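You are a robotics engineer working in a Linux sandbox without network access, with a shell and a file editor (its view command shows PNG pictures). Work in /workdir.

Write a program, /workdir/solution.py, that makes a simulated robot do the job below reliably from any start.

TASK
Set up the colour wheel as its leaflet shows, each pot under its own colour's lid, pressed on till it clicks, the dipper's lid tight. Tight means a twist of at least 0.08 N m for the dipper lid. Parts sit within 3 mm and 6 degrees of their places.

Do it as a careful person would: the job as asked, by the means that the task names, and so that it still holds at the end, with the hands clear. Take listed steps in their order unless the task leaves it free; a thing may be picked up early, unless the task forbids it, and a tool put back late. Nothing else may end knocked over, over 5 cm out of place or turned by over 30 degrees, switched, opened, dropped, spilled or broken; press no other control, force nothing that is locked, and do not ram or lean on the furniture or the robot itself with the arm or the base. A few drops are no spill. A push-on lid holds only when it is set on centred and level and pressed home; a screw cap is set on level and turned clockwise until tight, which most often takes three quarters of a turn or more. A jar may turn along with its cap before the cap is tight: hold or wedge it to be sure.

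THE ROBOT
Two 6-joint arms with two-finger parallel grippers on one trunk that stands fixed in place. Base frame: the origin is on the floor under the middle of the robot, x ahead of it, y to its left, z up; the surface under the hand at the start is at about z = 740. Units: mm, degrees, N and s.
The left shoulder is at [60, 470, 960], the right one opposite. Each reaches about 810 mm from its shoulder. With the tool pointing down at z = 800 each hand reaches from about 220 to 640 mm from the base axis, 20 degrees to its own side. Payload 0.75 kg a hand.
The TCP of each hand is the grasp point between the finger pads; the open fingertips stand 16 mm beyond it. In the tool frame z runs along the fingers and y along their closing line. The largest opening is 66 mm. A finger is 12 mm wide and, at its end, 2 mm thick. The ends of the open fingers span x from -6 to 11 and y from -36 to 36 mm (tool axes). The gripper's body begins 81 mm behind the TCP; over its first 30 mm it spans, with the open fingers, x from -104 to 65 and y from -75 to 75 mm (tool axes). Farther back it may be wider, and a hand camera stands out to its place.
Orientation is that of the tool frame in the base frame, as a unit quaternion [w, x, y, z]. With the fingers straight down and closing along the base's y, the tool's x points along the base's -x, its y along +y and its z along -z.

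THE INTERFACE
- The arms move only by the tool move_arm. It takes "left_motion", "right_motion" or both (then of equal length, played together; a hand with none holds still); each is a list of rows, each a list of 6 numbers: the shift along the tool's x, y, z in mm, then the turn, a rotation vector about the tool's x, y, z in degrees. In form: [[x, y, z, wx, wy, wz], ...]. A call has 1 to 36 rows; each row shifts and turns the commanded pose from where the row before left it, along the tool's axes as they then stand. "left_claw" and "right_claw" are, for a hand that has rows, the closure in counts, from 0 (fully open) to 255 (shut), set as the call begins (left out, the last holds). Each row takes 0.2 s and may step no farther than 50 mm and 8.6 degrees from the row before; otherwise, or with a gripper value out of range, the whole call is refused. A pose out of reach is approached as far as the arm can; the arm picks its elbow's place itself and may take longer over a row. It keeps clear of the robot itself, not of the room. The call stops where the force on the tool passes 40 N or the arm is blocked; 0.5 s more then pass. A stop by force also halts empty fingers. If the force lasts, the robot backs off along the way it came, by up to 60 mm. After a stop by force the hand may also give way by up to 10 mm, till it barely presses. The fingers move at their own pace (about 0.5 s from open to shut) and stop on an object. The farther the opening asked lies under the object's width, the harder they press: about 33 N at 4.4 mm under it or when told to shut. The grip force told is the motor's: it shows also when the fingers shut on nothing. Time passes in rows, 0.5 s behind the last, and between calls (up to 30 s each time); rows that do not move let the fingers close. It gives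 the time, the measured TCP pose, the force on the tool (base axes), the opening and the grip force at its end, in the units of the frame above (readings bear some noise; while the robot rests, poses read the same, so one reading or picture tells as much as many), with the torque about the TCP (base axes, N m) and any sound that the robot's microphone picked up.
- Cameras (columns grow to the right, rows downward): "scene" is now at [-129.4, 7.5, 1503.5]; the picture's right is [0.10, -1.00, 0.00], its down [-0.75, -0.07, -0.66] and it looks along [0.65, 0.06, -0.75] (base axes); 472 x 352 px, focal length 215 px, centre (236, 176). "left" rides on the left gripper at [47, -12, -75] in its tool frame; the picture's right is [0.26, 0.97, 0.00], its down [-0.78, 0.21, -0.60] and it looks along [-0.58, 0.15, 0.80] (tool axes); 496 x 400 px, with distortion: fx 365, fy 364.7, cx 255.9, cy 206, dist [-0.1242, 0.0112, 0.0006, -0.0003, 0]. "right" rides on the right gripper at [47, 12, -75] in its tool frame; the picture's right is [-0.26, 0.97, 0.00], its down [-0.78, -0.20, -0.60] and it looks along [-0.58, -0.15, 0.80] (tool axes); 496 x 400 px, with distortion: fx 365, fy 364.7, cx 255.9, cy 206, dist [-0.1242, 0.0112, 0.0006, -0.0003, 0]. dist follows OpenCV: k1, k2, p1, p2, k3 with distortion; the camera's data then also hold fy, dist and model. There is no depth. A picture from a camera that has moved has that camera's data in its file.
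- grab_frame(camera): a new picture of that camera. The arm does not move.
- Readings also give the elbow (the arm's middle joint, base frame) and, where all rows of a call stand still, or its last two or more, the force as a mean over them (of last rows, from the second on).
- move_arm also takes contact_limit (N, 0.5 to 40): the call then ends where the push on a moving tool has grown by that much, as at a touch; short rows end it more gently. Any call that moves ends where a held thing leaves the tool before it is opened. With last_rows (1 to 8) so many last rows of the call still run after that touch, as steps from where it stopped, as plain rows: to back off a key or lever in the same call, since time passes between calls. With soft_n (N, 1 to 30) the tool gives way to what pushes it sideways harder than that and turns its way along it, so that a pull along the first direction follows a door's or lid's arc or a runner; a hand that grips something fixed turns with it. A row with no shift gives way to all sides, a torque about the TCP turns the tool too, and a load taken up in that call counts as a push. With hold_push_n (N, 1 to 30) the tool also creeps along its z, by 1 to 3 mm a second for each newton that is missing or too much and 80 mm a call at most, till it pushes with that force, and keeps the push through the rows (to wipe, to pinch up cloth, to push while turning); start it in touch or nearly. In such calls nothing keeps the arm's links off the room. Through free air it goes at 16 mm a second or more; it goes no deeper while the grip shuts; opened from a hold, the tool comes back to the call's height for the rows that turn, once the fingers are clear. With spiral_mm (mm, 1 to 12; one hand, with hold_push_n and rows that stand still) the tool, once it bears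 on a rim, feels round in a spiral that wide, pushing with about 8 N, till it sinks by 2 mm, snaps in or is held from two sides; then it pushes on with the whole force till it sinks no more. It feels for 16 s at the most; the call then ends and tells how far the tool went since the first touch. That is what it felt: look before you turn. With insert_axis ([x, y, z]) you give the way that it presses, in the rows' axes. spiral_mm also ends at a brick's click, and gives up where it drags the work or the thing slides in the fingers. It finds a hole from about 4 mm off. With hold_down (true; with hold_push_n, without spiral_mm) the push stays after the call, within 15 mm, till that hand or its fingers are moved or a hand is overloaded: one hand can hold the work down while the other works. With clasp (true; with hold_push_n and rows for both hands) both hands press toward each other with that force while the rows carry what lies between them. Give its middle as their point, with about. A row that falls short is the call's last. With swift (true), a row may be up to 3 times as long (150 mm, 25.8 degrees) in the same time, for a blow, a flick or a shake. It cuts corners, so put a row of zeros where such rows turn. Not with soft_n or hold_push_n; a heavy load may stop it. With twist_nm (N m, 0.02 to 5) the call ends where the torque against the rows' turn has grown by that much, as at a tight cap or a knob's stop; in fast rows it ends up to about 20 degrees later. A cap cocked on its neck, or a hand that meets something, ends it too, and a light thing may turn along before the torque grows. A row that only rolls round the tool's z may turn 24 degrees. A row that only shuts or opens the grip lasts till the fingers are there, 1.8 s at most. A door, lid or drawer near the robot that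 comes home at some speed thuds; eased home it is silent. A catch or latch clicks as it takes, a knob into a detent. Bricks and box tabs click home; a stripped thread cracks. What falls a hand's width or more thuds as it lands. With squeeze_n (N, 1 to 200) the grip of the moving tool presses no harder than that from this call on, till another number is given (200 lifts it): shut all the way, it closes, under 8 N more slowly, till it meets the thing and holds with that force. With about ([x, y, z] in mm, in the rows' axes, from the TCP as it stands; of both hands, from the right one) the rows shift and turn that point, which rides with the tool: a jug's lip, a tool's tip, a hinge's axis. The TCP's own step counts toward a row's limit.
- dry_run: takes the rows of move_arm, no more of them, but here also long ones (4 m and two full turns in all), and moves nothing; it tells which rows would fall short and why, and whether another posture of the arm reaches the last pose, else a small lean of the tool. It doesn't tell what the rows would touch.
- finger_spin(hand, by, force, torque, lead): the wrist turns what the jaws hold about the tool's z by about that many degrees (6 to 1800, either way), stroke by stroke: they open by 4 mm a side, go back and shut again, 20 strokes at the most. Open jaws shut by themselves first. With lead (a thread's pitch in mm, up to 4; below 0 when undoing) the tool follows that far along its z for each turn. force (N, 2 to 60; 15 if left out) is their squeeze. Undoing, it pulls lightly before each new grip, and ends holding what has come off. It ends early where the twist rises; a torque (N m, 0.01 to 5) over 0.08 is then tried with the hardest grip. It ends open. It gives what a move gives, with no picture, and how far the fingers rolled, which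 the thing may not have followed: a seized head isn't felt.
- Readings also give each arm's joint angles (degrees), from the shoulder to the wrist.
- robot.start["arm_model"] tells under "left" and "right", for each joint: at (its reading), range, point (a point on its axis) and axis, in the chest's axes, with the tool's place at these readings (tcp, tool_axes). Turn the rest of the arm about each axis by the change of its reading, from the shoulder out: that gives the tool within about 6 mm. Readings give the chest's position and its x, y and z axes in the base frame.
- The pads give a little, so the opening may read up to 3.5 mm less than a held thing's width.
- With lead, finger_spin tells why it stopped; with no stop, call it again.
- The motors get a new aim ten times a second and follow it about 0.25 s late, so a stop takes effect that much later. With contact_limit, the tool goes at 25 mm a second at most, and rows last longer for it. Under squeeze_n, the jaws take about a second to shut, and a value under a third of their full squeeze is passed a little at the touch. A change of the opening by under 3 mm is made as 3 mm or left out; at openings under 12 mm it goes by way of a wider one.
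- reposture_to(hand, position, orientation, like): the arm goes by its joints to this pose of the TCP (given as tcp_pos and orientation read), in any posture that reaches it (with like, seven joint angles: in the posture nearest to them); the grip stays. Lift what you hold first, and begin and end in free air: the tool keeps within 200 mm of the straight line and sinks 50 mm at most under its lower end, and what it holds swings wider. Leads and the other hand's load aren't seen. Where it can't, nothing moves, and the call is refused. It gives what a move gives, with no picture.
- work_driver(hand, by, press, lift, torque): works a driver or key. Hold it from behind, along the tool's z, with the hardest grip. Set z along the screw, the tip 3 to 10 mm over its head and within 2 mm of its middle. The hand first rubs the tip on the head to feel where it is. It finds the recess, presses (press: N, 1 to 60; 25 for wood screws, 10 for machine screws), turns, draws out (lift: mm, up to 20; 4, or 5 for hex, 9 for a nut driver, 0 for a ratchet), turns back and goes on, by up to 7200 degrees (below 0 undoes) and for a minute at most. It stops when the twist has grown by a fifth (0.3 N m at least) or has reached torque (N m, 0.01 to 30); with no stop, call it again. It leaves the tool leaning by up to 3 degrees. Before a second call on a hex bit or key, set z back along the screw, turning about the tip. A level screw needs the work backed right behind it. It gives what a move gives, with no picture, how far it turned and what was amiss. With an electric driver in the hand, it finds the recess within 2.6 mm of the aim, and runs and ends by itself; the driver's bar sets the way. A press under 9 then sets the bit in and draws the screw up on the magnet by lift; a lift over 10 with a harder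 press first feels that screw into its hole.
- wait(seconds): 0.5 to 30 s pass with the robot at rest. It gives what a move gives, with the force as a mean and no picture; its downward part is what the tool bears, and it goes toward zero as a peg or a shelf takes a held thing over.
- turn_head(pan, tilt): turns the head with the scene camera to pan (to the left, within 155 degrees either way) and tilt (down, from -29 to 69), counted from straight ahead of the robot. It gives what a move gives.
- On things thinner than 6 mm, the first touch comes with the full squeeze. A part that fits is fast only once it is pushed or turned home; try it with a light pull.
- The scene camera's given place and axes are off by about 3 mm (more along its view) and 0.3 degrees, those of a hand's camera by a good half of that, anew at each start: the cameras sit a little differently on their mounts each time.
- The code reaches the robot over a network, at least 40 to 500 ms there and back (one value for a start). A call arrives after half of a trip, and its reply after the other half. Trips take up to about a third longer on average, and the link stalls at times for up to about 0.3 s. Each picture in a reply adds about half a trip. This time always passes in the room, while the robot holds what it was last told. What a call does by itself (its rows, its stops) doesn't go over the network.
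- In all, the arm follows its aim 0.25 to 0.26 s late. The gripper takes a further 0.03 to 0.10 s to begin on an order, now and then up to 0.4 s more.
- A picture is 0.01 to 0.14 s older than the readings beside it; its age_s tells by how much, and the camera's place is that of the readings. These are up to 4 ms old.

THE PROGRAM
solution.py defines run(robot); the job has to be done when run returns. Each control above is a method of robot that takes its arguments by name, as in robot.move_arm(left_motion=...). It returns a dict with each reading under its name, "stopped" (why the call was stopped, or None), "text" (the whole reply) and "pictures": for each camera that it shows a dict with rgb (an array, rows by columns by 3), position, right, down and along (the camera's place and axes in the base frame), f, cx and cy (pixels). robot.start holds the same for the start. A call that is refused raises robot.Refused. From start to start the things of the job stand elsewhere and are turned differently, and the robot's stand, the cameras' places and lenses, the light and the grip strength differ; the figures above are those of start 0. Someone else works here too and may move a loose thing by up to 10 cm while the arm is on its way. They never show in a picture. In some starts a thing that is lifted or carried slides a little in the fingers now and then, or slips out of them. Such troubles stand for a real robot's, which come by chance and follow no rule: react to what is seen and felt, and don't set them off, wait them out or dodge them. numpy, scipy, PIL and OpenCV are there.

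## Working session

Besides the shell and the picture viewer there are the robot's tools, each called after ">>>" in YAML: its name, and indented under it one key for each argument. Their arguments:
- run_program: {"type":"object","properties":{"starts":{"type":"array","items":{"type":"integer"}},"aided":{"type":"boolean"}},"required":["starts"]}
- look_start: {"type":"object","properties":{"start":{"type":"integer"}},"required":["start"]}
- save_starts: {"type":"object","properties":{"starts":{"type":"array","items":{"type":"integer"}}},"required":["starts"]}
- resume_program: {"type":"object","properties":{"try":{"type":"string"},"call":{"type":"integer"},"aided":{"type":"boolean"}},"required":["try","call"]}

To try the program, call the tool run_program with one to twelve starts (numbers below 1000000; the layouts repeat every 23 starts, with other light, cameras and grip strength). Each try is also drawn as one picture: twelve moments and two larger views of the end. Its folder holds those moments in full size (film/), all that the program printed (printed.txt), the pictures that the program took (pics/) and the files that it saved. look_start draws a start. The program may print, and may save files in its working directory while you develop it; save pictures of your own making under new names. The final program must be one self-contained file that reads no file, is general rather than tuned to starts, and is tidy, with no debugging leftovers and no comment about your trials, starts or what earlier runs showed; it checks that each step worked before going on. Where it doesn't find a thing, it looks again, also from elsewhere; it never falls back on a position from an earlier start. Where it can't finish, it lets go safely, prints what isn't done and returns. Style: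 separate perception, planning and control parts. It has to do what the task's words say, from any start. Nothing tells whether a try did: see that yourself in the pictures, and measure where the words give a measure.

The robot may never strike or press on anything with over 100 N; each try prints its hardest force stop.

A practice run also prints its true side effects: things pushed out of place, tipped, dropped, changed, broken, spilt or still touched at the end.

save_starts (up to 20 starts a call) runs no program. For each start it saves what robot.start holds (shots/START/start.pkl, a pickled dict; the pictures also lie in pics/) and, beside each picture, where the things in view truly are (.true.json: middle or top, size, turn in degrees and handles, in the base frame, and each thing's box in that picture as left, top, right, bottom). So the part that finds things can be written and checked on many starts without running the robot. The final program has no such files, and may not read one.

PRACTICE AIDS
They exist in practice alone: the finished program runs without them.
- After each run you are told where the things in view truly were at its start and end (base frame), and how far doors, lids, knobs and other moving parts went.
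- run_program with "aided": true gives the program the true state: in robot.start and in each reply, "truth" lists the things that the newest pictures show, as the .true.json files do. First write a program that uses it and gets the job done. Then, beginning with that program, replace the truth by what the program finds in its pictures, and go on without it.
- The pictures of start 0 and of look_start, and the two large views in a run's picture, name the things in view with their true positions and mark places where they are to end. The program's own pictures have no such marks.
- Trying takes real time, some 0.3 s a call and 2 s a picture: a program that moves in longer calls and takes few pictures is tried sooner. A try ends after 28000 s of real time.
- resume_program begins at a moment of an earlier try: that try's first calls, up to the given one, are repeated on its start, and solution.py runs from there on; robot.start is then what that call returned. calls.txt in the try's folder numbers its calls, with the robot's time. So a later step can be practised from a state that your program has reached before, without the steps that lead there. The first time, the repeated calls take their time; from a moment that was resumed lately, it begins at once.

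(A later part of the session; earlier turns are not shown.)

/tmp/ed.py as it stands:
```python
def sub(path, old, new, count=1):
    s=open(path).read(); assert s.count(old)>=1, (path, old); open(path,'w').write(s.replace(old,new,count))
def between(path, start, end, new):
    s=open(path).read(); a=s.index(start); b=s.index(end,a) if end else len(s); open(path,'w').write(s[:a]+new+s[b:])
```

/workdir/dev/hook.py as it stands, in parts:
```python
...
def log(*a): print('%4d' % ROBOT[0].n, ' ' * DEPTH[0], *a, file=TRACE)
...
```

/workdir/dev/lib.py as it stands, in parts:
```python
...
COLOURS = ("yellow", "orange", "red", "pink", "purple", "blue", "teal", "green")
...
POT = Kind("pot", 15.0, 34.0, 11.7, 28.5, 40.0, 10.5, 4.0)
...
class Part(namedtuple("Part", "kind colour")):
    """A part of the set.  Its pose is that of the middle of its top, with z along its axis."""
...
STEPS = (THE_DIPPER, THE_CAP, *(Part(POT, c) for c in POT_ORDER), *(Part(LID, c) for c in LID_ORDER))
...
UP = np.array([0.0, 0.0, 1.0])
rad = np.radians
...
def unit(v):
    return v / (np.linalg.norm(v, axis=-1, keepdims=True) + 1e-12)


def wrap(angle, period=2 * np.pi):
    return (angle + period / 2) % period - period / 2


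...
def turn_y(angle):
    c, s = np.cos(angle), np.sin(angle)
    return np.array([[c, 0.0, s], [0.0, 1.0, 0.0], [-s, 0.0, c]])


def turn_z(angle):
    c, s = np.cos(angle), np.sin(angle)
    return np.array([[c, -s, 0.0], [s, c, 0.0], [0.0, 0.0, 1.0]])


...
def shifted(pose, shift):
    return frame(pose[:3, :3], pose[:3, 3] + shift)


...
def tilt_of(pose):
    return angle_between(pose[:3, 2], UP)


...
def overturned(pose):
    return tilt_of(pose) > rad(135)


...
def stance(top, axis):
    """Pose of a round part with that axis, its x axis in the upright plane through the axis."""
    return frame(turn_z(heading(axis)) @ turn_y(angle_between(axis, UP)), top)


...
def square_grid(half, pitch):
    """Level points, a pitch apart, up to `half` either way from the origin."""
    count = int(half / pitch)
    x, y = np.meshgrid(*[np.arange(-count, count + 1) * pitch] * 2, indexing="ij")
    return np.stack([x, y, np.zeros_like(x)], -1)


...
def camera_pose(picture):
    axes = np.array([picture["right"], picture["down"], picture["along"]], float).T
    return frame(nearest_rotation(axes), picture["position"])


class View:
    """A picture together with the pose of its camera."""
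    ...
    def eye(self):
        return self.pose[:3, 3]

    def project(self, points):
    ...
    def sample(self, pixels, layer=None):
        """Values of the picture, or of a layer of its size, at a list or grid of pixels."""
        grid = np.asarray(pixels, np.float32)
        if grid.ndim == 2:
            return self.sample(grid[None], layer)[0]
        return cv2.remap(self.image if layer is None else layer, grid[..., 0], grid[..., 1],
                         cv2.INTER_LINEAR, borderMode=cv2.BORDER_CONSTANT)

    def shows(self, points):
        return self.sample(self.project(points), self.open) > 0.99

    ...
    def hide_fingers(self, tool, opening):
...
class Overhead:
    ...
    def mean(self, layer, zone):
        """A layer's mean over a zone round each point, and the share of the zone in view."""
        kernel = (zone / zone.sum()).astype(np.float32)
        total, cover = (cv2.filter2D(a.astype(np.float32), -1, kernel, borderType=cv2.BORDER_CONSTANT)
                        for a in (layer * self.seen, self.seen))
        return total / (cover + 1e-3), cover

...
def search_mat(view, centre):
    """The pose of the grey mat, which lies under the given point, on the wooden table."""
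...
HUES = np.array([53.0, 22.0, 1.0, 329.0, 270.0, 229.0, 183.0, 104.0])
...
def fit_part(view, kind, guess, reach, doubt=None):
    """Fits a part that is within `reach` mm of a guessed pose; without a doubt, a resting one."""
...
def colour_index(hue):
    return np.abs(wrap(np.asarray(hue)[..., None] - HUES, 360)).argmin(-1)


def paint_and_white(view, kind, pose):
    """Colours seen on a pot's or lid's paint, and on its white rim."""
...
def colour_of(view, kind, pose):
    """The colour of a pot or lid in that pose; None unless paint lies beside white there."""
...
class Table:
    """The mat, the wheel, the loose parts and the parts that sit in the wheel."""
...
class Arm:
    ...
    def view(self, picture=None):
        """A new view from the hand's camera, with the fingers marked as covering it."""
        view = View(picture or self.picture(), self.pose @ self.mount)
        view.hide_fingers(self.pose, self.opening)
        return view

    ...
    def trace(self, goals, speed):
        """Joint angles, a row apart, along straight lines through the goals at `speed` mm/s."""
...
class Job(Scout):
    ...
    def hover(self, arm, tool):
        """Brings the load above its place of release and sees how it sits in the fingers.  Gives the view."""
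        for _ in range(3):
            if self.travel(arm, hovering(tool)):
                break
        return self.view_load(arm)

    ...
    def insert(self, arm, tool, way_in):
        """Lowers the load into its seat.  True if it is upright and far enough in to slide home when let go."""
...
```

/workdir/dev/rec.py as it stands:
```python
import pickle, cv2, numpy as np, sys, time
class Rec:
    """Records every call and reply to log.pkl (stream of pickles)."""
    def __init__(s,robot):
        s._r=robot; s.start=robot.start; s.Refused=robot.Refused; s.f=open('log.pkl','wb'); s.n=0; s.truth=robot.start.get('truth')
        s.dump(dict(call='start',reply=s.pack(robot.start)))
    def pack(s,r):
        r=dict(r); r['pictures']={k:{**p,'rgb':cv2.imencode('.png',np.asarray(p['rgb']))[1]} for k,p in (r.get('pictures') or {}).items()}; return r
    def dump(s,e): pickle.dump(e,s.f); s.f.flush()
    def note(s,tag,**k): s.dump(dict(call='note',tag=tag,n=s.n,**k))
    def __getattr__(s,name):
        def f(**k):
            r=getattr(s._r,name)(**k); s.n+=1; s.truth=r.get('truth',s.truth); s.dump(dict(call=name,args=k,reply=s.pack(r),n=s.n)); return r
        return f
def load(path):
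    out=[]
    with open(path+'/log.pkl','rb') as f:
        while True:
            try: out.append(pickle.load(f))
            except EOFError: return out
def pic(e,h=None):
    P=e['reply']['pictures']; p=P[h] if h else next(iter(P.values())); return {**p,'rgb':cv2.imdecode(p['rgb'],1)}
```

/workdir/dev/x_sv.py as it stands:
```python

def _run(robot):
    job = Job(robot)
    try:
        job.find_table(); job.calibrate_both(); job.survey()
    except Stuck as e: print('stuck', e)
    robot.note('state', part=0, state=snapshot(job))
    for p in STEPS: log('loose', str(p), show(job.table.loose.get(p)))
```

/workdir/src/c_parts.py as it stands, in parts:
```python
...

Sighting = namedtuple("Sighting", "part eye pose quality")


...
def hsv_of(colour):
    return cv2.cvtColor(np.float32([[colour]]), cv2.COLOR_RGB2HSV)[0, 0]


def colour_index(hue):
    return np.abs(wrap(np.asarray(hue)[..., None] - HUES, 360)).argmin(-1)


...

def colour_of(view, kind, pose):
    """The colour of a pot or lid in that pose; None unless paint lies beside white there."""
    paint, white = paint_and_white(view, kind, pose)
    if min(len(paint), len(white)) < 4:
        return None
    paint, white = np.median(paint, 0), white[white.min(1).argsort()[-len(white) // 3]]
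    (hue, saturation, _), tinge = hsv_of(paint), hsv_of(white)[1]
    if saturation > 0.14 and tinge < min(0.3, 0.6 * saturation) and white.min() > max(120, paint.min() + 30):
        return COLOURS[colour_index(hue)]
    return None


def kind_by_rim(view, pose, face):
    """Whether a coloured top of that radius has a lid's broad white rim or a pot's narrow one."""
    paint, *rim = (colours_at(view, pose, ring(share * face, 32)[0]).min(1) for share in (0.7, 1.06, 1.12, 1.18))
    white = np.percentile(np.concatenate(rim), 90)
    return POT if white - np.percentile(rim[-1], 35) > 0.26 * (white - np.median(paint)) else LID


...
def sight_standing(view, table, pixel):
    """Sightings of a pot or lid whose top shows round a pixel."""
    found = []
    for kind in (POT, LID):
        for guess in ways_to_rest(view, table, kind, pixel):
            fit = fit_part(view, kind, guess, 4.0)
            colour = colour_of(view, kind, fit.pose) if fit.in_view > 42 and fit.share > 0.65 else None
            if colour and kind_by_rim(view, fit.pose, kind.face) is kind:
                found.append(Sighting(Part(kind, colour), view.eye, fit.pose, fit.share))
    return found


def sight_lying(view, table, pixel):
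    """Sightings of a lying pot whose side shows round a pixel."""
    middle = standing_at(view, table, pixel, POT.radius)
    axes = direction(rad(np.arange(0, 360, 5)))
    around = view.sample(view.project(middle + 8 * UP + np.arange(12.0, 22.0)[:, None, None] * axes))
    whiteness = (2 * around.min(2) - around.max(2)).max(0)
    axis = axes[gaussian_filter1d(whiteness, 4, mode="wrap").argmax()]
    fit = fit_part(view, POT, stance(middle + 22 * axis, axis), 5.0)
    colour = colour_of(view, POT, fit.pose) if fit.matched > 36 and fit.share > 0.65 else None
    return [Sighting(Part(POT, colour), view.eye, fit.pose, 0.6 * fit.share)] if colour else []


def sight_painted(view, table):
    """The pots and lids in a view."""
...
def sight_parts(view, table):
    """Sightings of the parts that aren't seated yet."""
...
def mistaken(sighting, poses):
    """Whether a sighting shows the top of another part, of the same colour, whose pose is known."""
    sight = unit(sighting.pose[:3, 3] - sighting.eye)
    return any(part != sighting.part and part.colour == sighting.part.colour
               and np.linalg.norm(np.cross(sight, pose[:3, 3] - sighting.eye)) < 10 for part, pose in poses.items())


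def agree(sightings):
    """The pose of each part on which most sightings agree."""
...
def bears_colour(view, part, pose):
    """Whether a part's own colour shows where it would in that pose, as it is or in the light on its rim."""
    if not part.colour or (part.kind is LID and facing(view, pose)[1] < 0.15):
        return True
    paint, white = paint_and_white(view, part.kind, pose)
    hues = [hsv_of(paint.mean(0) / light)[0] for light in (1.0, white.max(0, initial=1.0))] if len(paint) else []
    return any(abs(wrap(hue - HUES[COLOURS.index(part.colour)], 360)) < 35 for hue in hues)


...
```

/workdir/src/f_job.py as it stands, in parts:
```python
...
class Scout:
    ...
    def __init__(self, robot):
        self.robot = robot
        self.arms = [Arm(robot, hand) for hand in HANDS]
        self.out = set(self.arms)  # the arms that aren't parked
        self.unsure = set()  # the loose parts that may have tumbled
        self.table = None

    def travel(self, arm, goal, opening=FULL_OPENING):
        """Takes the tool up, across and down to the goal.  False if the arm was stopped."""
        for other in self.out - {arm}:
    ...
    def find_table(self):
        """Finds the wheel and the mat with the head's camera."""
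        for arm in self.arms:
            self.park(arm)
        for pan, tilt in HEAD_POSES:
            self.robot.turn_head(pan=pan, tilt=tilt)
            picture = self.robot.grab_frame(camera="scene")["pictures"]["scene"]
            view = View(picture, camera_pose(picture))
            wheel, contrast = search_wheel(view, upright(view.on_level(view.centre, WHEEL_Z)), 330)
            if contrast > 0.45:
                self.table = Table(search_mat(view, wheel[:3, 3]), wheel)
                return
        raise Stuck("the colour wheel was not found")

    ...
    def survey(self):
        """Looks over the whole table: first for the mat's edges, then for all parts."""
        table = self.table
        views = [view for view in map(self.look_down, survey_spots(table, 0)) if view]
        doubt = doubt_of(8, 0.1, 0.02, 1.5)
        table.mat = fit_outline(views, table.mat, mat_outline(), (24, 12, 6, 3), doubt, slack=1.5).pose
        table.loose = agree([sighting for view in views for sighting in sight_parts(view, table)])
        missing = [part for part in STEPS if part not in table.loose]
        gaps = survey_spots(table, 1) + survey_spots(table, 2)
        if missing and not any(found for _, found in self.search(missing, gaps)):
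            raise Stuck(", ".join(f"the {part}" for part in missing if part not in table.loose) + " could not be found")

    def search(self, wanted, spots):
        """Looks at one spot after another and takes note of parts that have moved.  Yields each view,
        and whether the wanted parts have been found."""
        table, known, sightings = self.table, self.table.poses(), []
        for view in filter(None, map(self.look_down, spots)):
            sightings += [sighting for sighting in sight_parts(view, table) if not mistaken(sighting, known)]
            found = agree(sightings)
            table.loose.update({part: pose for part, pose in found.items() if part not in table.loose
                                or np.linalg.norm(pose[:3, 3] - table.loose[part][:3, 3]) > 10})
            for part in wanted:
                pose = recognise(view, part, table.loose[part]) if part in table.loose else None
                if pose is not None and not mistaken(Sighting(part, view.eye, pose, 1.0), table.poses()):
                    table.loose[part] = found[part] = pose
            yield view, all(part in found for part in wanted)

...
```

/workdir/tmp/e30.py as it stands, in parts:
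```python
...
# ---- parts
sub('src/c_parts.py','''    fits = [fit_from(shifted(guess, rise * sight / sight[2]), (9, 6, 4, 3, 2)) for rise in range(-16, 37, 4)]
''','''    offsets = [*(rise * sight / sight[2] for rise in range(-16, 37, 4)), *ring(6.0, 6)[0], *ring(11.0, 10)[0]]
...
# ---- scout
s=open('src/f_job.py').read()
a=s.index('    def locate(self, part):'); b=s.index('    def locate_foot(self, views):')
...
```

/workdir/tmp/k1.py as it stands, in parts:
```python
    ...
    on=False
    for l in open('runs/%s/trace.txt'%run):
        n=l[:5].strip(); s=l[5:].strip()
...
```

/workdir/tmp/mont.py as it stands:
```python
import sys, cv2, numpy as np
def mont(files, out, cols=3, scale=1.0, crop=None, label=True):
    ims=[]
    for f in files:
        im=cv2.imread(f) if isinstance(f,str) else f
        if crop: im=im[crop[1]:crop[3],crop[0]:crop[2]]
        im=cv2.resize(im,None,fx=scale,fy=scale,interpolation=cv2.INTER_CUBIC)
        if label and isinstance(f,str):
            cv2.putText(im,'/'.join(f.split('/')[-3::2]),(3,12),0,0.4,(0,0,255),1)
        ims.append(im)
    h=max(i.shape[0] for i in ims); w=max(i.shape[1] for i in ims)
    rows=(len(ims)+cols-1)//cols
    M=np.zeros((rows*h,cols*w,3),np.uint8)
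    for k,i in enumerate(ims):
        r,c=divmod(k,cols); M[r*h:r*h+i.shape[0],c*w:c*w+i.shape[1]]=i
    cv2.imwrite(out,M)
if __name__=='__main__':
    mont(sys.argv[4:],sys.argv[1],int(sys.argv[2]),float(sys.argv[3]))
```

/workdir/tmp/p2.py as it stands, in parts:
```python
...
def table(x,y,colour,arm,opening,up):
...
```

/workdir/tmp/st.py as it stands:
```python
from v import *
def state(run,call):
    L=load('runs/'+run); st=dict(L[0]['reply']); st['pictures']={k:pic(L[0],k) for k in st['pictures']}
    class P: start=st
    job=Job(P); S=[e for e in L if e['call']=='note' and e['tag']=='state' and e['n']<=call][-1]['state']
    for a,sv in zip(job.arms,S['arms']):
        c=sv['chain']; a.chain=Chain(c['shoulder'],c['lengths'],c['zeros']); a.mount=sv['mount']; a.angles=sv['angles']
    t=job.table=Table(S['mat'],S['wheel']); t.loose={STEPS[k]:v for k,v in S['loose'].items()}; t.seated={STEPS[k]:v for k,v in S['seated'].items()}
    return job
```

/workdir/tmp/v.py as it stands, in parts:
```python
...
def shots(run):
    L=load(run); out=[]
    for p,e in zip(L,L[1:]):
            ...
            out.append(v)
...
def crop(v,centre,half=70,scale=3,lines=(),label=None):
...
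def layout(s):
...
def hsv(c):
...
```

View /workdir/runs/042_start167/film.png

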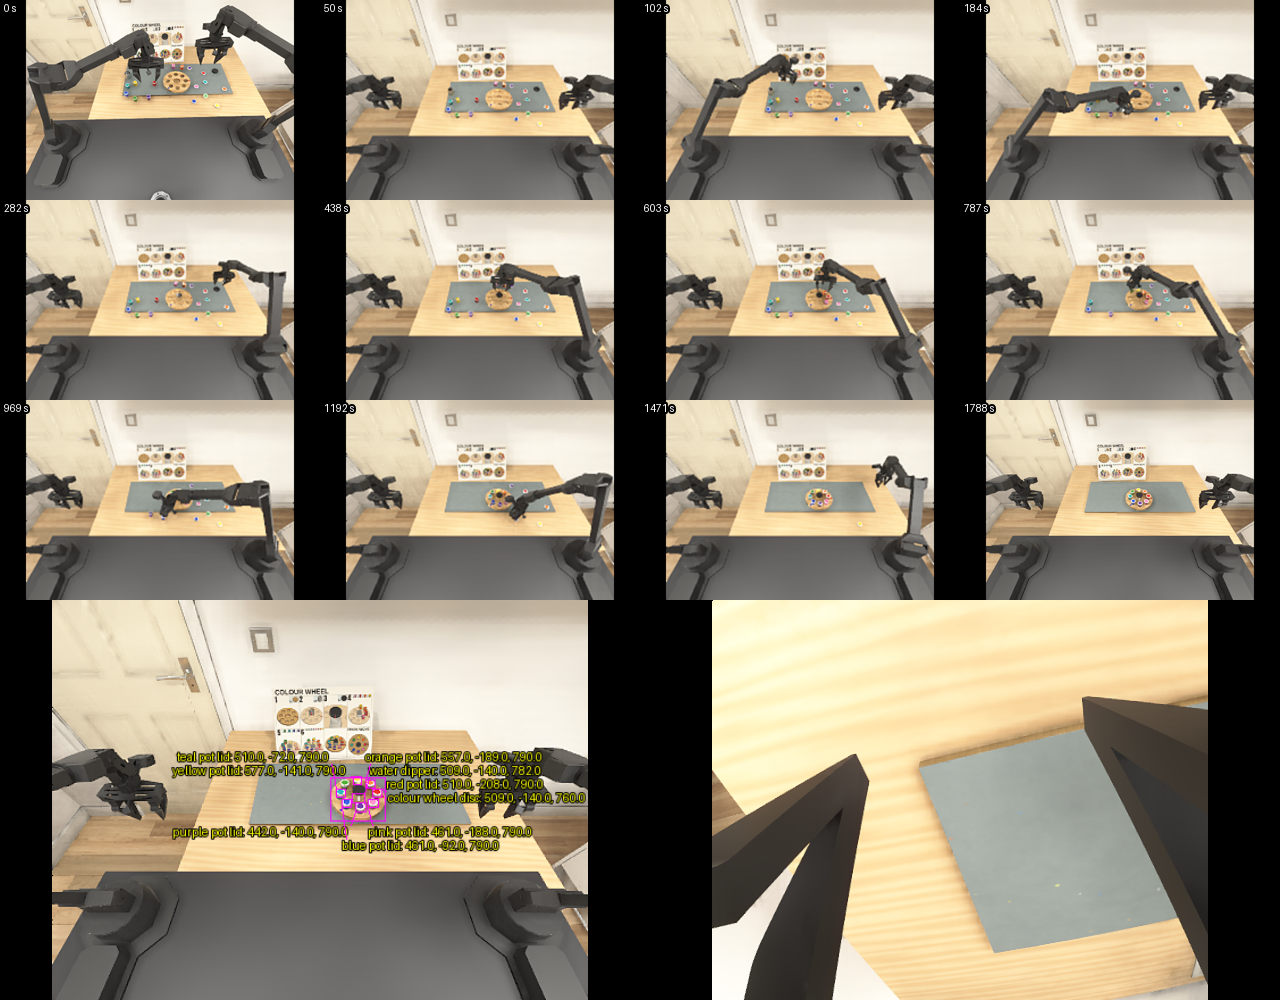

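```bash
cd /workdir; cat > tmp/s2.py <<'EOF'
from st import *
import glob,pickle,os
rows=[]
for run in sorted(glob.glob('runs/0[345]*_start*')):
    if not os.path.exists(run+'/log.pkl'): continue
    r=int(run[5:8]); s=int(run.split('start')[1])
    if r not in (33,37,38,41,42,43,50): continue
    L=load(run); S=[e for e in L if e['call']=='note' and e['tag']=='state']
    if not S: continue
    S=S[0]; t=Table(S['state']['mat'],S['state']['wheel']); T=layout(s%23); off=np.r_[t.wheel[:2,3]-T.wheel[:2,3],0]
    if np.linalg.norm(off)>12: off*=0
    for p,e in zip(L,L[1:]):
        if not(e['call']=='note' and 'camera' in e and p['call']=='grab_frame' and e['tag']=='look_down' and e['n']<=S['n']): continue
        v=View(pic(p),e['camera']); v.hide_fingers(e['tool'],e['opening'])
        for part,pose in T.loose.items():
            if not part.colour or tilt_of(pose)>0.1: continue
            g=shifted(pose,off); px=v.project(g[None,:3,3])[0]
            if not(20<px[0]<476 and 20<px[1]<380) or not v.shows(g[None,:3,3])[0] or np.linalg.norm(v.eye-g[:3,3])>430: continue
            f=fit_part(v,part.kind,g,6.0)
            if f.in_view<=42 or f.share<0.65: continue
            paint,white=paint_and_white(v,part.kind,f.pose)
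            if len(paint)<4: continue
            rows.append((run[5:],e['n'],part.kind.name,part.colour,colour_of(v,part.kind,f.pose),np.median(paint,0),g[:3,3],v.image.mean()))
pickle.dump(rows,open('tmp/cols.pkl','wb')); print(len(rows))
EOF
time python3 tmp/s2.py; python3 - <<'EOF'
import sys,pickle,collections; sys.path.insert(0,'tmp')
from v import *
R=pickle.load(open('tmp/cols.pkl','rb'))
for c in COLOURS:
    r=[x for x in R if x[3]==c]; print(c,len(r),dict(collections.Counter(x[4] for x in r)))
    P=np.array([x[5] for x in r]); H=hsv(P); n=(P>248).sum(1)
    for k in range(4):
        if (n==k).any():
            d=wrap(H[n==k,0]-HUES[COLOURS.index(c)],360)+HUES[COLOURS.index(c)]; print('    clipped',k,(n==k).sum(),'hue',np.percentile(d,(0,1,50,99,100)),'sat',np.percentile(H[n==k,1],(0,50,100)))
for x in R:
    if x[4] and x[4]!=x[3]: print(x[:5],x[5],x[6][:2].round())
EOF
python3 - <<'EOF'
import sys; sys.path.insert(0,'tmp')
from v import *
V=[v for v in shots('runs/050_start173') if v.n in (76,78,94,158,160,80)]
mont([v.image[...,::-1].astype(np.uint8) for v in V],'tmp/o.png',3,0.8)
EOF
```

```text
2581
yellow 315 {'yellow': 313, None: 2}
    clipped 0 105 hue [49.3  49.73 55.23 67.58 71.22] sat [0.26 0.63 0.85]
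    clipped 1 82 hue [48.99 49.28 55.25 63.75 65.04] sat [0.27 0.66 0.85]
    clipped 2 128 hue [57.17 57.6  59.99 61.04 61.39] sat [0.13 0.5  0.73]
orange 391 {'orange': 380, None: 1, 'yellow': 10}
    clipped 0 167 hue [20.9  21.04 24.08 27.6  28.89] sat [0.44 0.75 0.92]
    clipped 1 219 hue [21.78 22.39 25.88 45.14 52.59] sat [0.29 0.68 0.91]
    clipped 2 5 hue [58.29 58.36 59.92 60.18 60.18] sat [0.22 0.24 0.38]
red 401 {'red': 400, 'orange': 1}
    clipped 0 304 hue [-1.49 -0.38  2.44  4.15  4.62] sat [0.45 0.76 0.86]
    clipped 1 97 hue [-1.48 -0.78  2.93  8.02 11.85] sat [0.24 0.71 0.82]
pink 389 {'pink': 384, None: 5}
    clipped 0 197 hue [309.4  316.63 331.93 341.34 342.6 ] sat [0.19 0.43 0.52]
    clipped 1 174 hue [306.03 311.18 330.15 343.71 344.81] sat [0.11 0.39 0.49]
    clipped 2 18 hue [299.73 299.74 300.67 306.29 306.38] sat [0.06 0.19 0.27]
purple 396 {'purple': 396}
    clipped 0 380 hue [259.21 260.16 270.12 287.69 291.9 ] sat [0.22 0.56 0.63]
    clipped 1 15 hue [256.68 257.04 284.58 288.78 288.9 ] sat [0.25 0.47 0.54]
    clipped 2 1 hue [297.32 297.32 297.32 297.32 297.32] sat [0.41 0.41 0.41]
blue 335 {'blue': 333, None: 2}
    clipped 0 279 hue [224.77 225.11 227.02 233.15 234.97] sat [0.34 0.65 0.75]
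    clipped 1 56 hue [218.34 219.53 226.3  237.33 237.39] sat [0.17 0.52 0.76]
teal 207 {'teal': 207}
    clipped 0 195 hue [170.33 171.41 177.73 185.64 187.59] sat [0.34 0.69 0.78]
    clipped 1 3 hue [176.68 176.82 183.65 184.19 184.2 ] sat [0.42 0.6  0.63]
    clipped 2 9 hue [179.84 179.84 180.   180.21 180.22] sat [0.39 0.57 0.68]
green 147 {'green': 147}
    clipped 0 145 hue [ 96.18  96.85 104.3  114.85 115.73] sat [0.36 0.62 0.73]
    clipped 1 2 hue [90.98 91.03 93.39 95.76 95.81] sat [0.51 0.55 0.59]
('041_start160', 52, 'pot', 'red', 'orange') [254.9  206.25 194.28] [364.  69.]
('042_start167', 72, 'lid', 'orange', 'yellow') [254.73 235.78 175.38] [ 430. -482.]
('042_start167', 78, 'lid', 'orange', 'yellow') [254.48 230.69 180.82] [ 430. -482.]
('050_start173', 68, 'pot', 'orange', 'yellow') [254.88 213.06 109.89] [581.  75.]
('050_start173', 76, 'lid', 'orange', 'yellow') [254.74 254.91 197.74] [ 277. -379.]
('050_start173', 78, 'lid', 'orange', 'yellow') [254.91 254.84 197.09] [ 277. -379.]
('050_start173', 94, 'lid', 'orange', 'yellow') [254.71 254.88 193.51] [ 277. -379.]
('050_start173', 104, 'pot', 'orange', 'yellow') [254.56 237.63 120.92] [581.  75.]
('050_start173', 144, 'pot', 'orange', 'yellow') [254.55 239.1  129.41] [581.  75.]
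('050_start173', 158, 'lid', 'orange', 'yellow') [254.84 252.05 156.91] [ 277. -379.]
('050_start173', 160, 'lid', 'orange', 'yellow') [254.85 254.7  160.06] [ 277. -379.]
real	0m52.972s
user	0m41.018s
sys	0m2.216s
```

View /workdir/tmp/o.png

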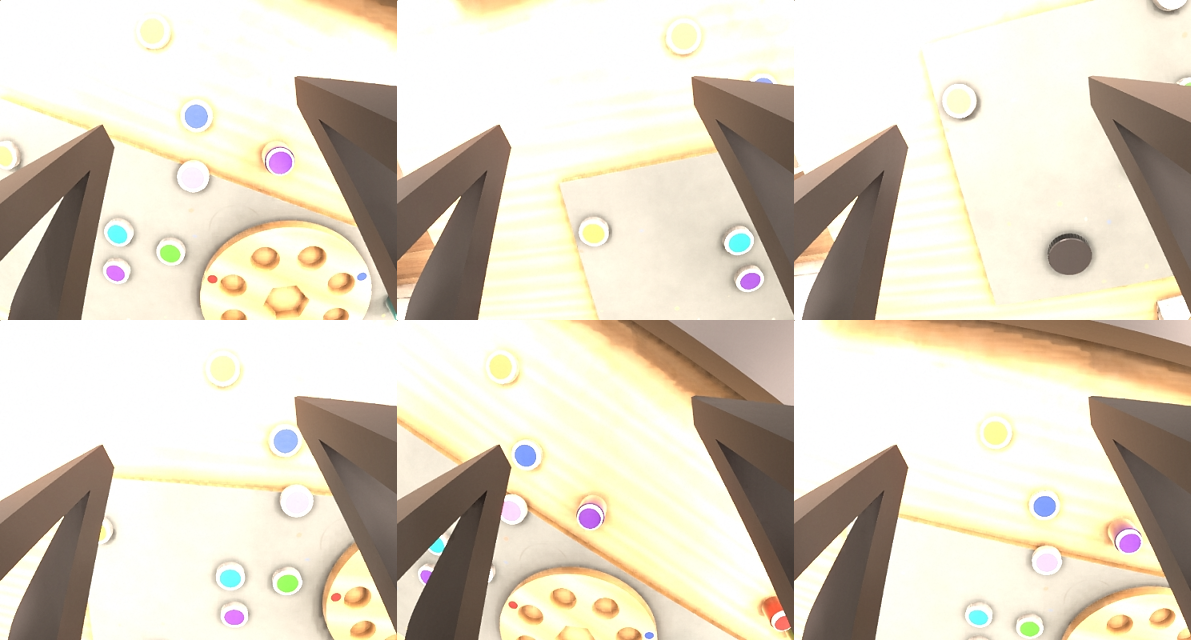

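```bash
cd /workdir; cat > tmp/s3.py <<'EOF'
from st import *
import glob,pickle,os,re
rows=[]
NAMES={str(p):p for p in STEPS}
for run in sorted(glob.glob('runs/0[345]*_start*')):
    if not os.path.exists(run+'/log.pkl'): continue
    r=int(run[5:8]); s=int(run.split('start')[1])
    if r not in (33,37,38,41,42): continue
    L=load(run); 
    rec={}
    for line in open(run+'/trace.txt'):
        m=re.match(r'\s*(\d+)\s+< recognise (\w+ \w+) .* = \[\s*([-\d.]+)\s+([-\d.]+)\s+([-\d.]+)\s*\]<([\d.]+)@(-?\d+)',line)
        if m and m[2] in NAMES and NAMES[m[2]].colour:
            rec.setdefault(int(m[1]),[]).append((NAMES[m[2]],stance(np.array([float(m[i]) for i in (3,4,5)]),turn_z(rad(float(m[7])))@turn_y(rad(float(m[6])))@UP)))
    for p,e in zip(L,L[1:]):
        if not(e['call']=='note' and 'camera' in e and p['call']=='grab_frame' and e['tag'] in ('pick','view_load','inspect','look_down') and e['n'] in rec): continue
        v=View(pic(p),e['camera']); v.hide_fingers(e['tool'],e['opening'])
        part,pose=rec[e['n']][0]
        if overturned(pose): continue
        paint,white=paint_and_white(v,part.kind,pose)
        if len(paint)<4: continue
        d=unit(v.eye-pose[:3,3])
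        rows.append((run[5:],e['n'],e['tag'],part.kind.name,part.colour,colour_of(v,part.kind,pose),np.median(paint,0),pose[:3,3],np.degrees(np.arccos(d[2]))))
pickle.dump(rows,open('tmp/cols2.pkl','wb')); print(len(rows))
import collections
for tag in ('look_down','pick','view_load','inspect'):
  print('==',tag,np.percentile([x[8] for x in rows if x[2]==tag],(0,10,50,90,100)))
  for c in COLOURS:
    r=[x for x in rows if x[4]==c and x[2]==tag]; P=np.array([x[6] for x in r]); H=hsv(P); n=(P>248).sum(1); d=wrap(H[:,0]-HUES[COLOURS.index(c)],360)+HUES[COLOURS.index(c)]
    print('  ',c,dict(collections.Counter(x[5] for x in r)),'clipped',np.bincount(n,minlength=3),'hue',np.percentile(d,(0,2,50,98,100)).round(),'sat',np.percentile(H[:,1],(0,50)))
EOF
time python3 tmp/s3.py
```

```text
4967
== look_down [ 3.42  7.13  9.6  29.75 49.82]
   yellow {'yellow': 181, None: 2} clipped [65 53 65] hue [49. 50. 57. 63. 67.] sat [0.24 0.6 ]
   orange {'orange': 166} clipped [78 88  0] hue [21. 21. 25. 31. 33.] sat [0.42 0.71]
   red {'red': 160, None: 14} clipped [142  27   1   4] hue [-26.  -0.   2.  31.  60.] sat [0.   0.74]
   pink {'pink': 140} clipped [78 59  3] hue [302. 308. 331. 341. 342.] sat [0.18 0.42]
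   purple {'purple': 145} clipped [145   0   0] hue [260. 262. 270. 281. 288.] sat [0.45 0.55]
   blue {'blue': 147} clipped [131  16   0] hue [224. 225. 227. 230. 233.] sat [0.36 0.63]
   teal {'teal': 142} clipped [142   0   0] hue [169. 171. 178. 185. 187.] sat [0.47 0.62]
   green {'green': 158} clipped [158   0   0] hue [ 92.  99. 106. 113. 116.] sat [0.46 0.59]
== pick [ 5.24 19.53 33.88 46.13 73.28]
   yellow {'yellow': 189} clipped [93 62 34] hue [46. 48. 54. 61. 70.] sat [0.29 0.69]
   orange {'orange': 165, 'yellow': 1} clipped [96 70  0] hue [17. 18. 24. 29. 39.] sat [0.26 0.76]
   red {'red': 165, None: 1} clipped [151  14   1] hue [-0.  0.  2.  4. 59.] sat [0.05 0.78]
   pink {'pink': 141} clipped [89 51  1] hue [301. 321. 334. 342. 344.] sat [0.24 0.46]
   purple {'purple': 138, 'pink': 1} clipped [139   0   0] hue [260. 262. 269. 294. 305.] sat [0.37 0.57]
   blue {'blue': 147, None: 1} clipped [141   7   0] hue [224. 224. 227. 232. 240.] sat [0.05 0.68]
   teal {'teal': 141} clipped [141   0   0] hue [168. 172. 178. 185. 186.] sat [0.37 0.7 ]
   green {'green': 164, None: 1} clipped [165   0   0] hue [ 84.  93. 105. 112. 114.] sat [0.14 0.62]
== view_load [ 6.74 34.3  47.99 59.63 87.46]
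   yellow {'yellow': 252, None: 29} clipped [280   1   0] hue [37. 39. 46. 52. 53.] sat [0.58 0.77]
   orange {'orange': 169, None: 26} clipped [195   0   0] hue [16. 17. 20. 23. 36.] sat [0.3  0.79]
   red {'red': 158, None: 27} clipped [184   1   0] hue [-1.  1.  4. 13. 88.] sat [0.04 0.75]
   pink {'red': 35, None: 30, 'pink': 108} clipped [173   0   0] hue [327. 328. 340. 362. 365.] sat [0.38 0.5 ]
   purple {'purple': 148, None: 11} clipped [159   0   0] hue [259. 261. 270. 288. 293.] sat [0.14 0.53]
   blue {'blue': 152, None: 18} clipped [170   0   0] hue [222. 224. 229. 240. 264.] sat [0.23 0.62]
   teal {'teal': 143, None: 17} clipped [160   0   0] hue [167. 168. 177. 185. 187.] sat [0.45 0.61]
   green {'green': 176, None: 17, 'yellow': 2} clipped [195   0   0] hue [ 68.  76. 103. 112. 113.] sat [0.4  0.58]
== inspect [ 7.2  25.56 35.5  45.8  55.9 ]
   yellow {'yellow': 119} clipped [107  12   0] hue [42. 45. 49. 53. 54.] sat [0.75 0.88]
   orange {'orange': 117} clipped [104  13   0] hue [20. 21. 23. 25. 26.] sat [0.62 0.85]
   red {'red': 116} clipped [116   0   0] hue [-1.  1.  3.  4.  4.] sat [0.68 0.79]
   pink {'pink': 119} clipped [90 29  0] hue [320. 323. 334. 343. 344.] sat [0.36 0.48]
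   purple {'purple': 116} clipped [116   0   0] hue [260. 262. 269. 281. 289.] sat [0.5 0.6]
   blue {'blue': 117} clipped [117   0   0] hue [225. 225. 227. 229. 231.] sat [0.56 0.69]
   teal {'teal': 117} clipped [117   0   0] hue [171. 172. 178. 185. 186.] sat [0.59 0.72]
   green {'green': 118} clipped [118   0   0] hue [ 95.  97. 106. 111. 113.] sat [0.57 0.65]
real	0m37.085s
user	0m31.703s
sys	0m1.527s
```

```bash
cd /workdir; cat > tmp/s4.py <<'EOF'
from st import *
import glob,pickle,os,collections
rows=[];ims=[]
for run in sorted(glob.glob('runs/0[345]*_start*')):
    if not os.path.exists(run+'/log.pkl'): continue
    r=int(run[5:8]); s=int(run.split('start')[1])
    if r not in (33,37,38,41,42,43,50): continue
    L=load(run); e=[e for e in L if e['call']=='grab_frame' and 'scene' in e['reply']['pictures']][0]
    p=pic(e,'scene'); v=View(p,camera_pose(p)); T=layout(s%23)
    for part,pose in T.loose.items():
        if not part.colour or tilt_of(pose)>0.1: continue
        pts=pose[:3,3]+square_grid(6,2.0).reshape(-1,3)
        C=v.sample(v.project(pts)); H=hsv(C); c=C[H[:,1].argmax()]
        rows.append((run[5:],part.kind.name,part.colour,c,hsv(c)[0]))
    if s in (173,167,160): ims.append(crop(v,T.wheel[:3,3]-[50,0,0],130,2.4))
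for c in COLOURS:
    r=[x for x in rows if x[2]==c]; H=np.array([x[4] for x in r]); d=wrap(H[:,0]-HUES[COLOURS.index(c)],360)+HUES[COLOURS.index(c)]
    print(c,dict(collections.Counter(COLOURS[colour_index(x[4][0])] for x in r)),np.percentile(d,(0,2,50,98,100)).round(),np.percentile(H[:,1],(0,50)))
mont([i[200:450] for i in ims],'tmp/o.png',2)
EOF
python3 tmp/s4.py
```

```text
yellow {'yellow': 124} [44. 46. 53. 61. 65.] [0.37 0.61]
orange {'orange': 130} [16. 17. 22. 29. 32.] [0.29 0.65]
red {'red': 132} [-3. -0.  4.  8.  9.] [0.4  0.72]
pink {'pink': 114, 'red': 9, 'orange': 2} [311. 317. 334. 354. 383.] [0.17 0.36]
purple {'purple': 123, 'pink': 1} [254. 259. 271. 290. 300.] [0.32 0.54]
blue {'blue': 124} [225. 226. 229. 236. 238.] [0.41 0.63]
teal {'teal': 70} [165. 166. 177. 184. 188.] [0.37 0.56]
green {'green': 62} [ 91.  93. 102. 113. 114.] [0.42 0.56]
```

```bash
cd /workdir; cat > tmp/e4.py <<'EOF'
from ed import *
P='src/c_parts.py'; F='src/f_job.py'
sub(P,'''Sighting = namedtuple("Sighting", "part eye pose quality")
''','''# A sighting isn't sure if glare leaves the part's colour in doubt; each possible colour then has its own.
Sighting = namedtuple("Sighting", "part eye pose quality sure", defaults=(True,))
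''')
sub(P,'''def colour_index(hue):''','''def hues_of(colour):
    """The hues that a colour may have, for a channel that the camera has clipped may in truth be brighter."""
    return [hsv_of(colour * gains)[0] for gains in (1.0, *(1 + 0.3 * np.eye(3)[colour > 250]))]


def colour_index(hue):''')
between(P,'def colour_of(','def kind_by_rim','''def sightings_of(view, kind, pose, quality):
    """Sightings of a pot or lid in that pose, named by its colour; none unless paint lies beside white there."""
    paint, white = paint_and_white(view, kind, pose)
    if min(len(paint), len(white)) < 4:
        return []
    paint, white = np.median(paint, 0), white[white.min(1).argsort()[-len(white) // 3]]
    saturation, tinge = hsv_of(paint)[1], hsv_of(white)[1]
    if saturation <= 0.14 or tinge >= min(0.3, 0.6 * saturation) or white.min() <= max(120, paint.min() + 30):
        return []
    indices = np.unique(colour_index(hues_of(paint)))
    return [Sighting(Part(kind, COLOURS[index]), view.eye, pose, quality, len(indices) == 1) for index in indices]


def borne_out(overview, sighting):
    """Whether a view from afar clearly shows a sighting's colour in its place."""
    colours = overview.sample(overview.project(sighting.pose[:3, 3] + square_grid(8, 2.0).reshape(-1, 3)))
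    hue, _, _ = max(map(hsv_of, colours), key=lambda hsv: hsv[1])
    return abs(wrap(hue - HUES[COLOURS.index(sighting.part.colour)], 360)) < 10


''')
sub(P,'''            colour = colour_of(view, kind, fit.pose) if fit.in_view > 42 and fit.share > 0.65 else None
            if colour and kind_by_rim(view, fit.pose, kind.face) is kind:
                found.append(Sighting(Part(kind, colour), view.eye, fit.pose, fit.share))
''','''            sightings = sightings_of(view, kind, fit.pose, fit.share) if fit.in_view > 42 and fit.share > 0.65 else []
            if sightings and kind_by_rim(view, fit.pose, kind.face) is kind:
                found += sightings
''')
sub(P,'''    colour = colour_of(view, POT, fit.pose) if fit.matched > 36 and fit.share > 0.65 else None
    return [Sighting(Part(POT, colour), view.eye, fit.pose, 0.6 * fit.share)] if colour else []
''','''    return sightings_of(view, POT, fit.pose, 0.6 * fit.share) if fit.matched > 36 and fit.share > 0.65 else []
''')
sub(P,'''    """Whether a sighting shows the top of another part, of the same colour, whose pose is known."""
    sight = unit(sighting.pose[:3, 3] - sighting.eye)
    return any(part != sighting.part and part.colour == sighting.part.colour
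''','''    """Whether a sighting shows the top of another part, of a like colour, whose pose is known."""
    sight = unit(sighting.pose[:3, 3] - sighting.eye)
    return any(part != sighting.part and (part.colour == sighting.part.colour or not sighting.sure)
''')
sub(P,'''    hues = [hsv_of(paint.mean(0) / light)[0] for light in (1.0, white.max(0, initial=1.0))] if len(paint) else []
''','''    hues = [*hues_of(paint.mean(0)), hsv_of(paint.mean(0) / white.max(0, initial=1.0))[0]] if len(paint) else []
''')
sub(F,'''        self.table = None

''','''        self.table = None
        self.overview = None  # the head's view of the table

''')
sub(F,'''                self.table = Table(search_mat(view, wheel[:3, 3]), wheel)
''','''                self.table, self.overview = Table(search_mat(view, wheel[:3, 3]), wheel), view
''')
sub(F,'''        table.loose = agree([sighting for view in views for sighting in sight_parts(view, table)])
''','''        table.loose = agree([sighting for view in views for sighting in sight_parts(view, table)
                             if sighting.sure or borne_out(self.overview, sighting)])
''')
sub(F,'''            sightings += [sighting for sighting in sight_parts(view, table) if not mistaken(sighting, known)]
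''','''            sightings += [sighting for sighting in sight_parts(view, table)
                          if (sighting.sure or sighting.part in wanted) and not mistaken(sighting, known)]
''')
EOF
PYTHONPATH=tmp python3 tmp/e4.py && dev/build.sh hook.py x_sv.py && awk 'length>120{print FILENAME": "FNR}' src/*.py; grep -n "colour_of" src/*.py dev/hook.py
cat > tmp/s5.py <<'EOF'
from st import *
import glob,pickle,os,collections
R=pickle.load(open('tmp/cols.pkl','rb'))
for c in COLOURS:
    print(c,dict(collections.Counter('/'.join(COLOURS[i] for i in np.unique(colour_index(hues_of(x[5])))) for x in R if x[3]==c and x[4])))
cnt=collections.Counter()
for run in sorted(glob.glob('runs/0[345]*_start*')):
    if not os.path.exists(run+'/log.pkl'): continue
    r=int(run[5:8]); s=int(run.split('start')[1])
    if r not in (33,37,38,41,42,43,50): continue
    L=load(run); S=[e for e in L if e['call']=='note' and e['tag']=='state']
    if not S: continue
    S=S[0]; t=Table(S['state']['mat'],S['state']['wheel']); T=layout(s%23)
    p=pic([e for e in L if e['call']=='grab_frame' and 'scene' in e['reply']['pictures']][-1],'scene'); head=View(p,camera_pose(p))
    V=[]
    for p,e in zip(L,L[1:]):
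        if e['call']=='note' and 'camera' in e and p['call']=='grab_frame' and e['tag']=='look_down' and e['n']<=S['n'] and len(V)<15:
            v=View(pic(p),e['camera']); v.hide_fingers(e['tool'],e['opening']); V.append(v)
    Sg=[x for v in V for x in sight_painted(v,t)]
    for x in Sg:
        if not x.sure:
            right=x.part in T.loose and np.linalg.norm(T.loose[x.part][:2,3]-x.pose[:2,3])<20
            cnt[(x.part.colour,'right' if right else 'wrong',bool(borne_out(head,x)))]+=1
            if not right and borne_out(head,x) and x.part in T.loose: print('  ?',run,x.part,x.pose[:3,3],T.loose[x.part][:3,3])
    A=agree([x for x in Sg if x.sure or borne_out(head,x)])
    old={STEPS[k]:v for k,v in S['state']['loose'].items()}
    msg=[(str(p),'missing' if p not in A else A[p][:2,3].round(),old[p][:2,3].round() if p in old else None) for p in STEPS[2:] if p not in A or p not in old or np.linalg.norm(A[p][:3,3]-old[p][:3,3])>6]
    if msg: print(run,msg,flush=True)
print(sorted(cnt.items()))
EOF
timeout 570 python3 tmp/s5.py
```

```text
yellow {'yellow/green': 50, 'yellow/orange/green': 61, 'yellow': 160, 'yellow/orange': 42}
orange {'orange': 380, 'yellow/orange': 5, 'yellow/orange/green': 5}
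red {'red': 400, 'orange/red': 1}
pink {'pink': 324, 'red/pink': 48, 'pink/purple': 12}
purple {'purple': 394, 'purple/blue': 1, 'pink/purple': 1}
blue {'blue': 333}
teal {'teal': 205, 'blue/teal': 2}
green {'green': 147}
runs/033_start44 [('pink lid', 'missing', array([278., -47.]))]
runs/037_start120 [('pink pot', 'missing', array([672., 129.]))]
runs/037_start133 [('blue lid', 'missing', array([ 271., -118.]))]
runs/038_start140 [('pink pot', 'missing', array([654., 160.]))]
runs/038_start147 [('teal lid', 'missing', array([ 277., -102.]))]
runs/041_start156 [('blue lid', 'missing', array([ 270., -119.]))]
runs/041_start159 [('pink lid', 'missing', array([279., -46.]))]
runs/042_start167 [('yellow lid', array([ 299., -398.]), array([ 431., -482.]))]
runs/042_start170 [('yellow pot', 'missing', array([336., 124.])), ('teal lid', 'missing', array([ 277., -103.]))]
runs/043_start2 [('pink pot', 'missing', array([656., 160.]))]
runs/043_start3 [('pink lid', 'missing', array([ 434., -191.]))]
  ? runs/050_start173 orange lid [598.59  95.22 761.97] [ 278. -378.  750.]
runs/050_start173 [('orange lid', array([ 278., -379.]), None)]
[(('blue', 'wrong', False), 3), (('green', 'wrong', False), 140), (('orange', 'right', True), 6), (('orange', 'wrong', False), 130), (('orange', 'wrong', True), 1), (('pink', 'right', False), 27), (('pink', 'right', True), 29), (('pink', 'wrong', False), 1), (('purple', 'right', True), 2), (('purple', 'wrong', False), 5), (('red', 'wrong', False), 51), (('teal', 'right', True), 1), (('teal', 'wrong', True), 1), (('yellow', 'right', False), 3), (('yellow', 'right', True), 179), (('yellow', 'wrong', False), 7), (('yellow', 'wrong', True), 6)]
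```

```bash
cd /workdir && ls && wc -l src/*.py && cat dev/build.sh && ls tmp | head -80
```

```text
__pycache__
dev
keep
pics
runs
shots
solution.py
src
src_bak_033
src_bak_034
src_bak_037
src_bak_038
src_bak_041
src_bak_042
src_bak_042b
src_bak_043
src_bak_049
start0
tmp
   279 src/a_head.py
   398 src/b_view.py
   365 src/c_parts.py
   145 src/c_tumbled.py
   515 src/d_plan.py
   210 src/e_arm.py
   219 src/f_job.py
   336 src/g_work.py
  2467 total
#!/bin/bash
# build.sh [experiment.py ...]: joins the parts into dev/lib.py, and makes solution.py from it
cd /workdir; cat src/*.py > dev/lib.py
cp dev/lib.py solution.py
for f in "$@"; do cat dev/$f >> solution.py; done
python3 -m py_compile solution.py
a.png
a0.txt
a1.txt
an1.py
an2.py
an3.py
an4.py
an5.py
an6.py
an7.py
an8.py
b.png
b.txt
b0.txt
b1.txt
c0.txt
c1.py
c1.txt
c2.py
c3.py
c4.pkl
c4.py
c5.py
c6.py
c7.py
c8.py
c9.py
calibs.pkl
call.txt
calls.py
cases042.pkl
cols.pkl
cols2.pkl
d1.py
d2.py
d3.py
d4.py
d4.txt
d5.py
d6.py
d7.py
d8.py
data100.pkl
data101.pkl
data103.pkl
data105.pkl
data109.pkl
data112.pkl
data113.pkl
data114.pkl
data92.pkl
data99.pkl
dset.pkl
dset.py
dtest.py
dtest2.py
dtest3.py
dtest4.py
e1.py
e10.py
e11.py
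e2.py
e3.py
e30.py
e4.py
e5.py
e6.py
e7.py
e8.py
e9.py
ed.py
f0.txt
f041a.pkl
f041b.pkl
f1.py
f1.txt
f2.py
f3.py
f4.py
f5.py
```

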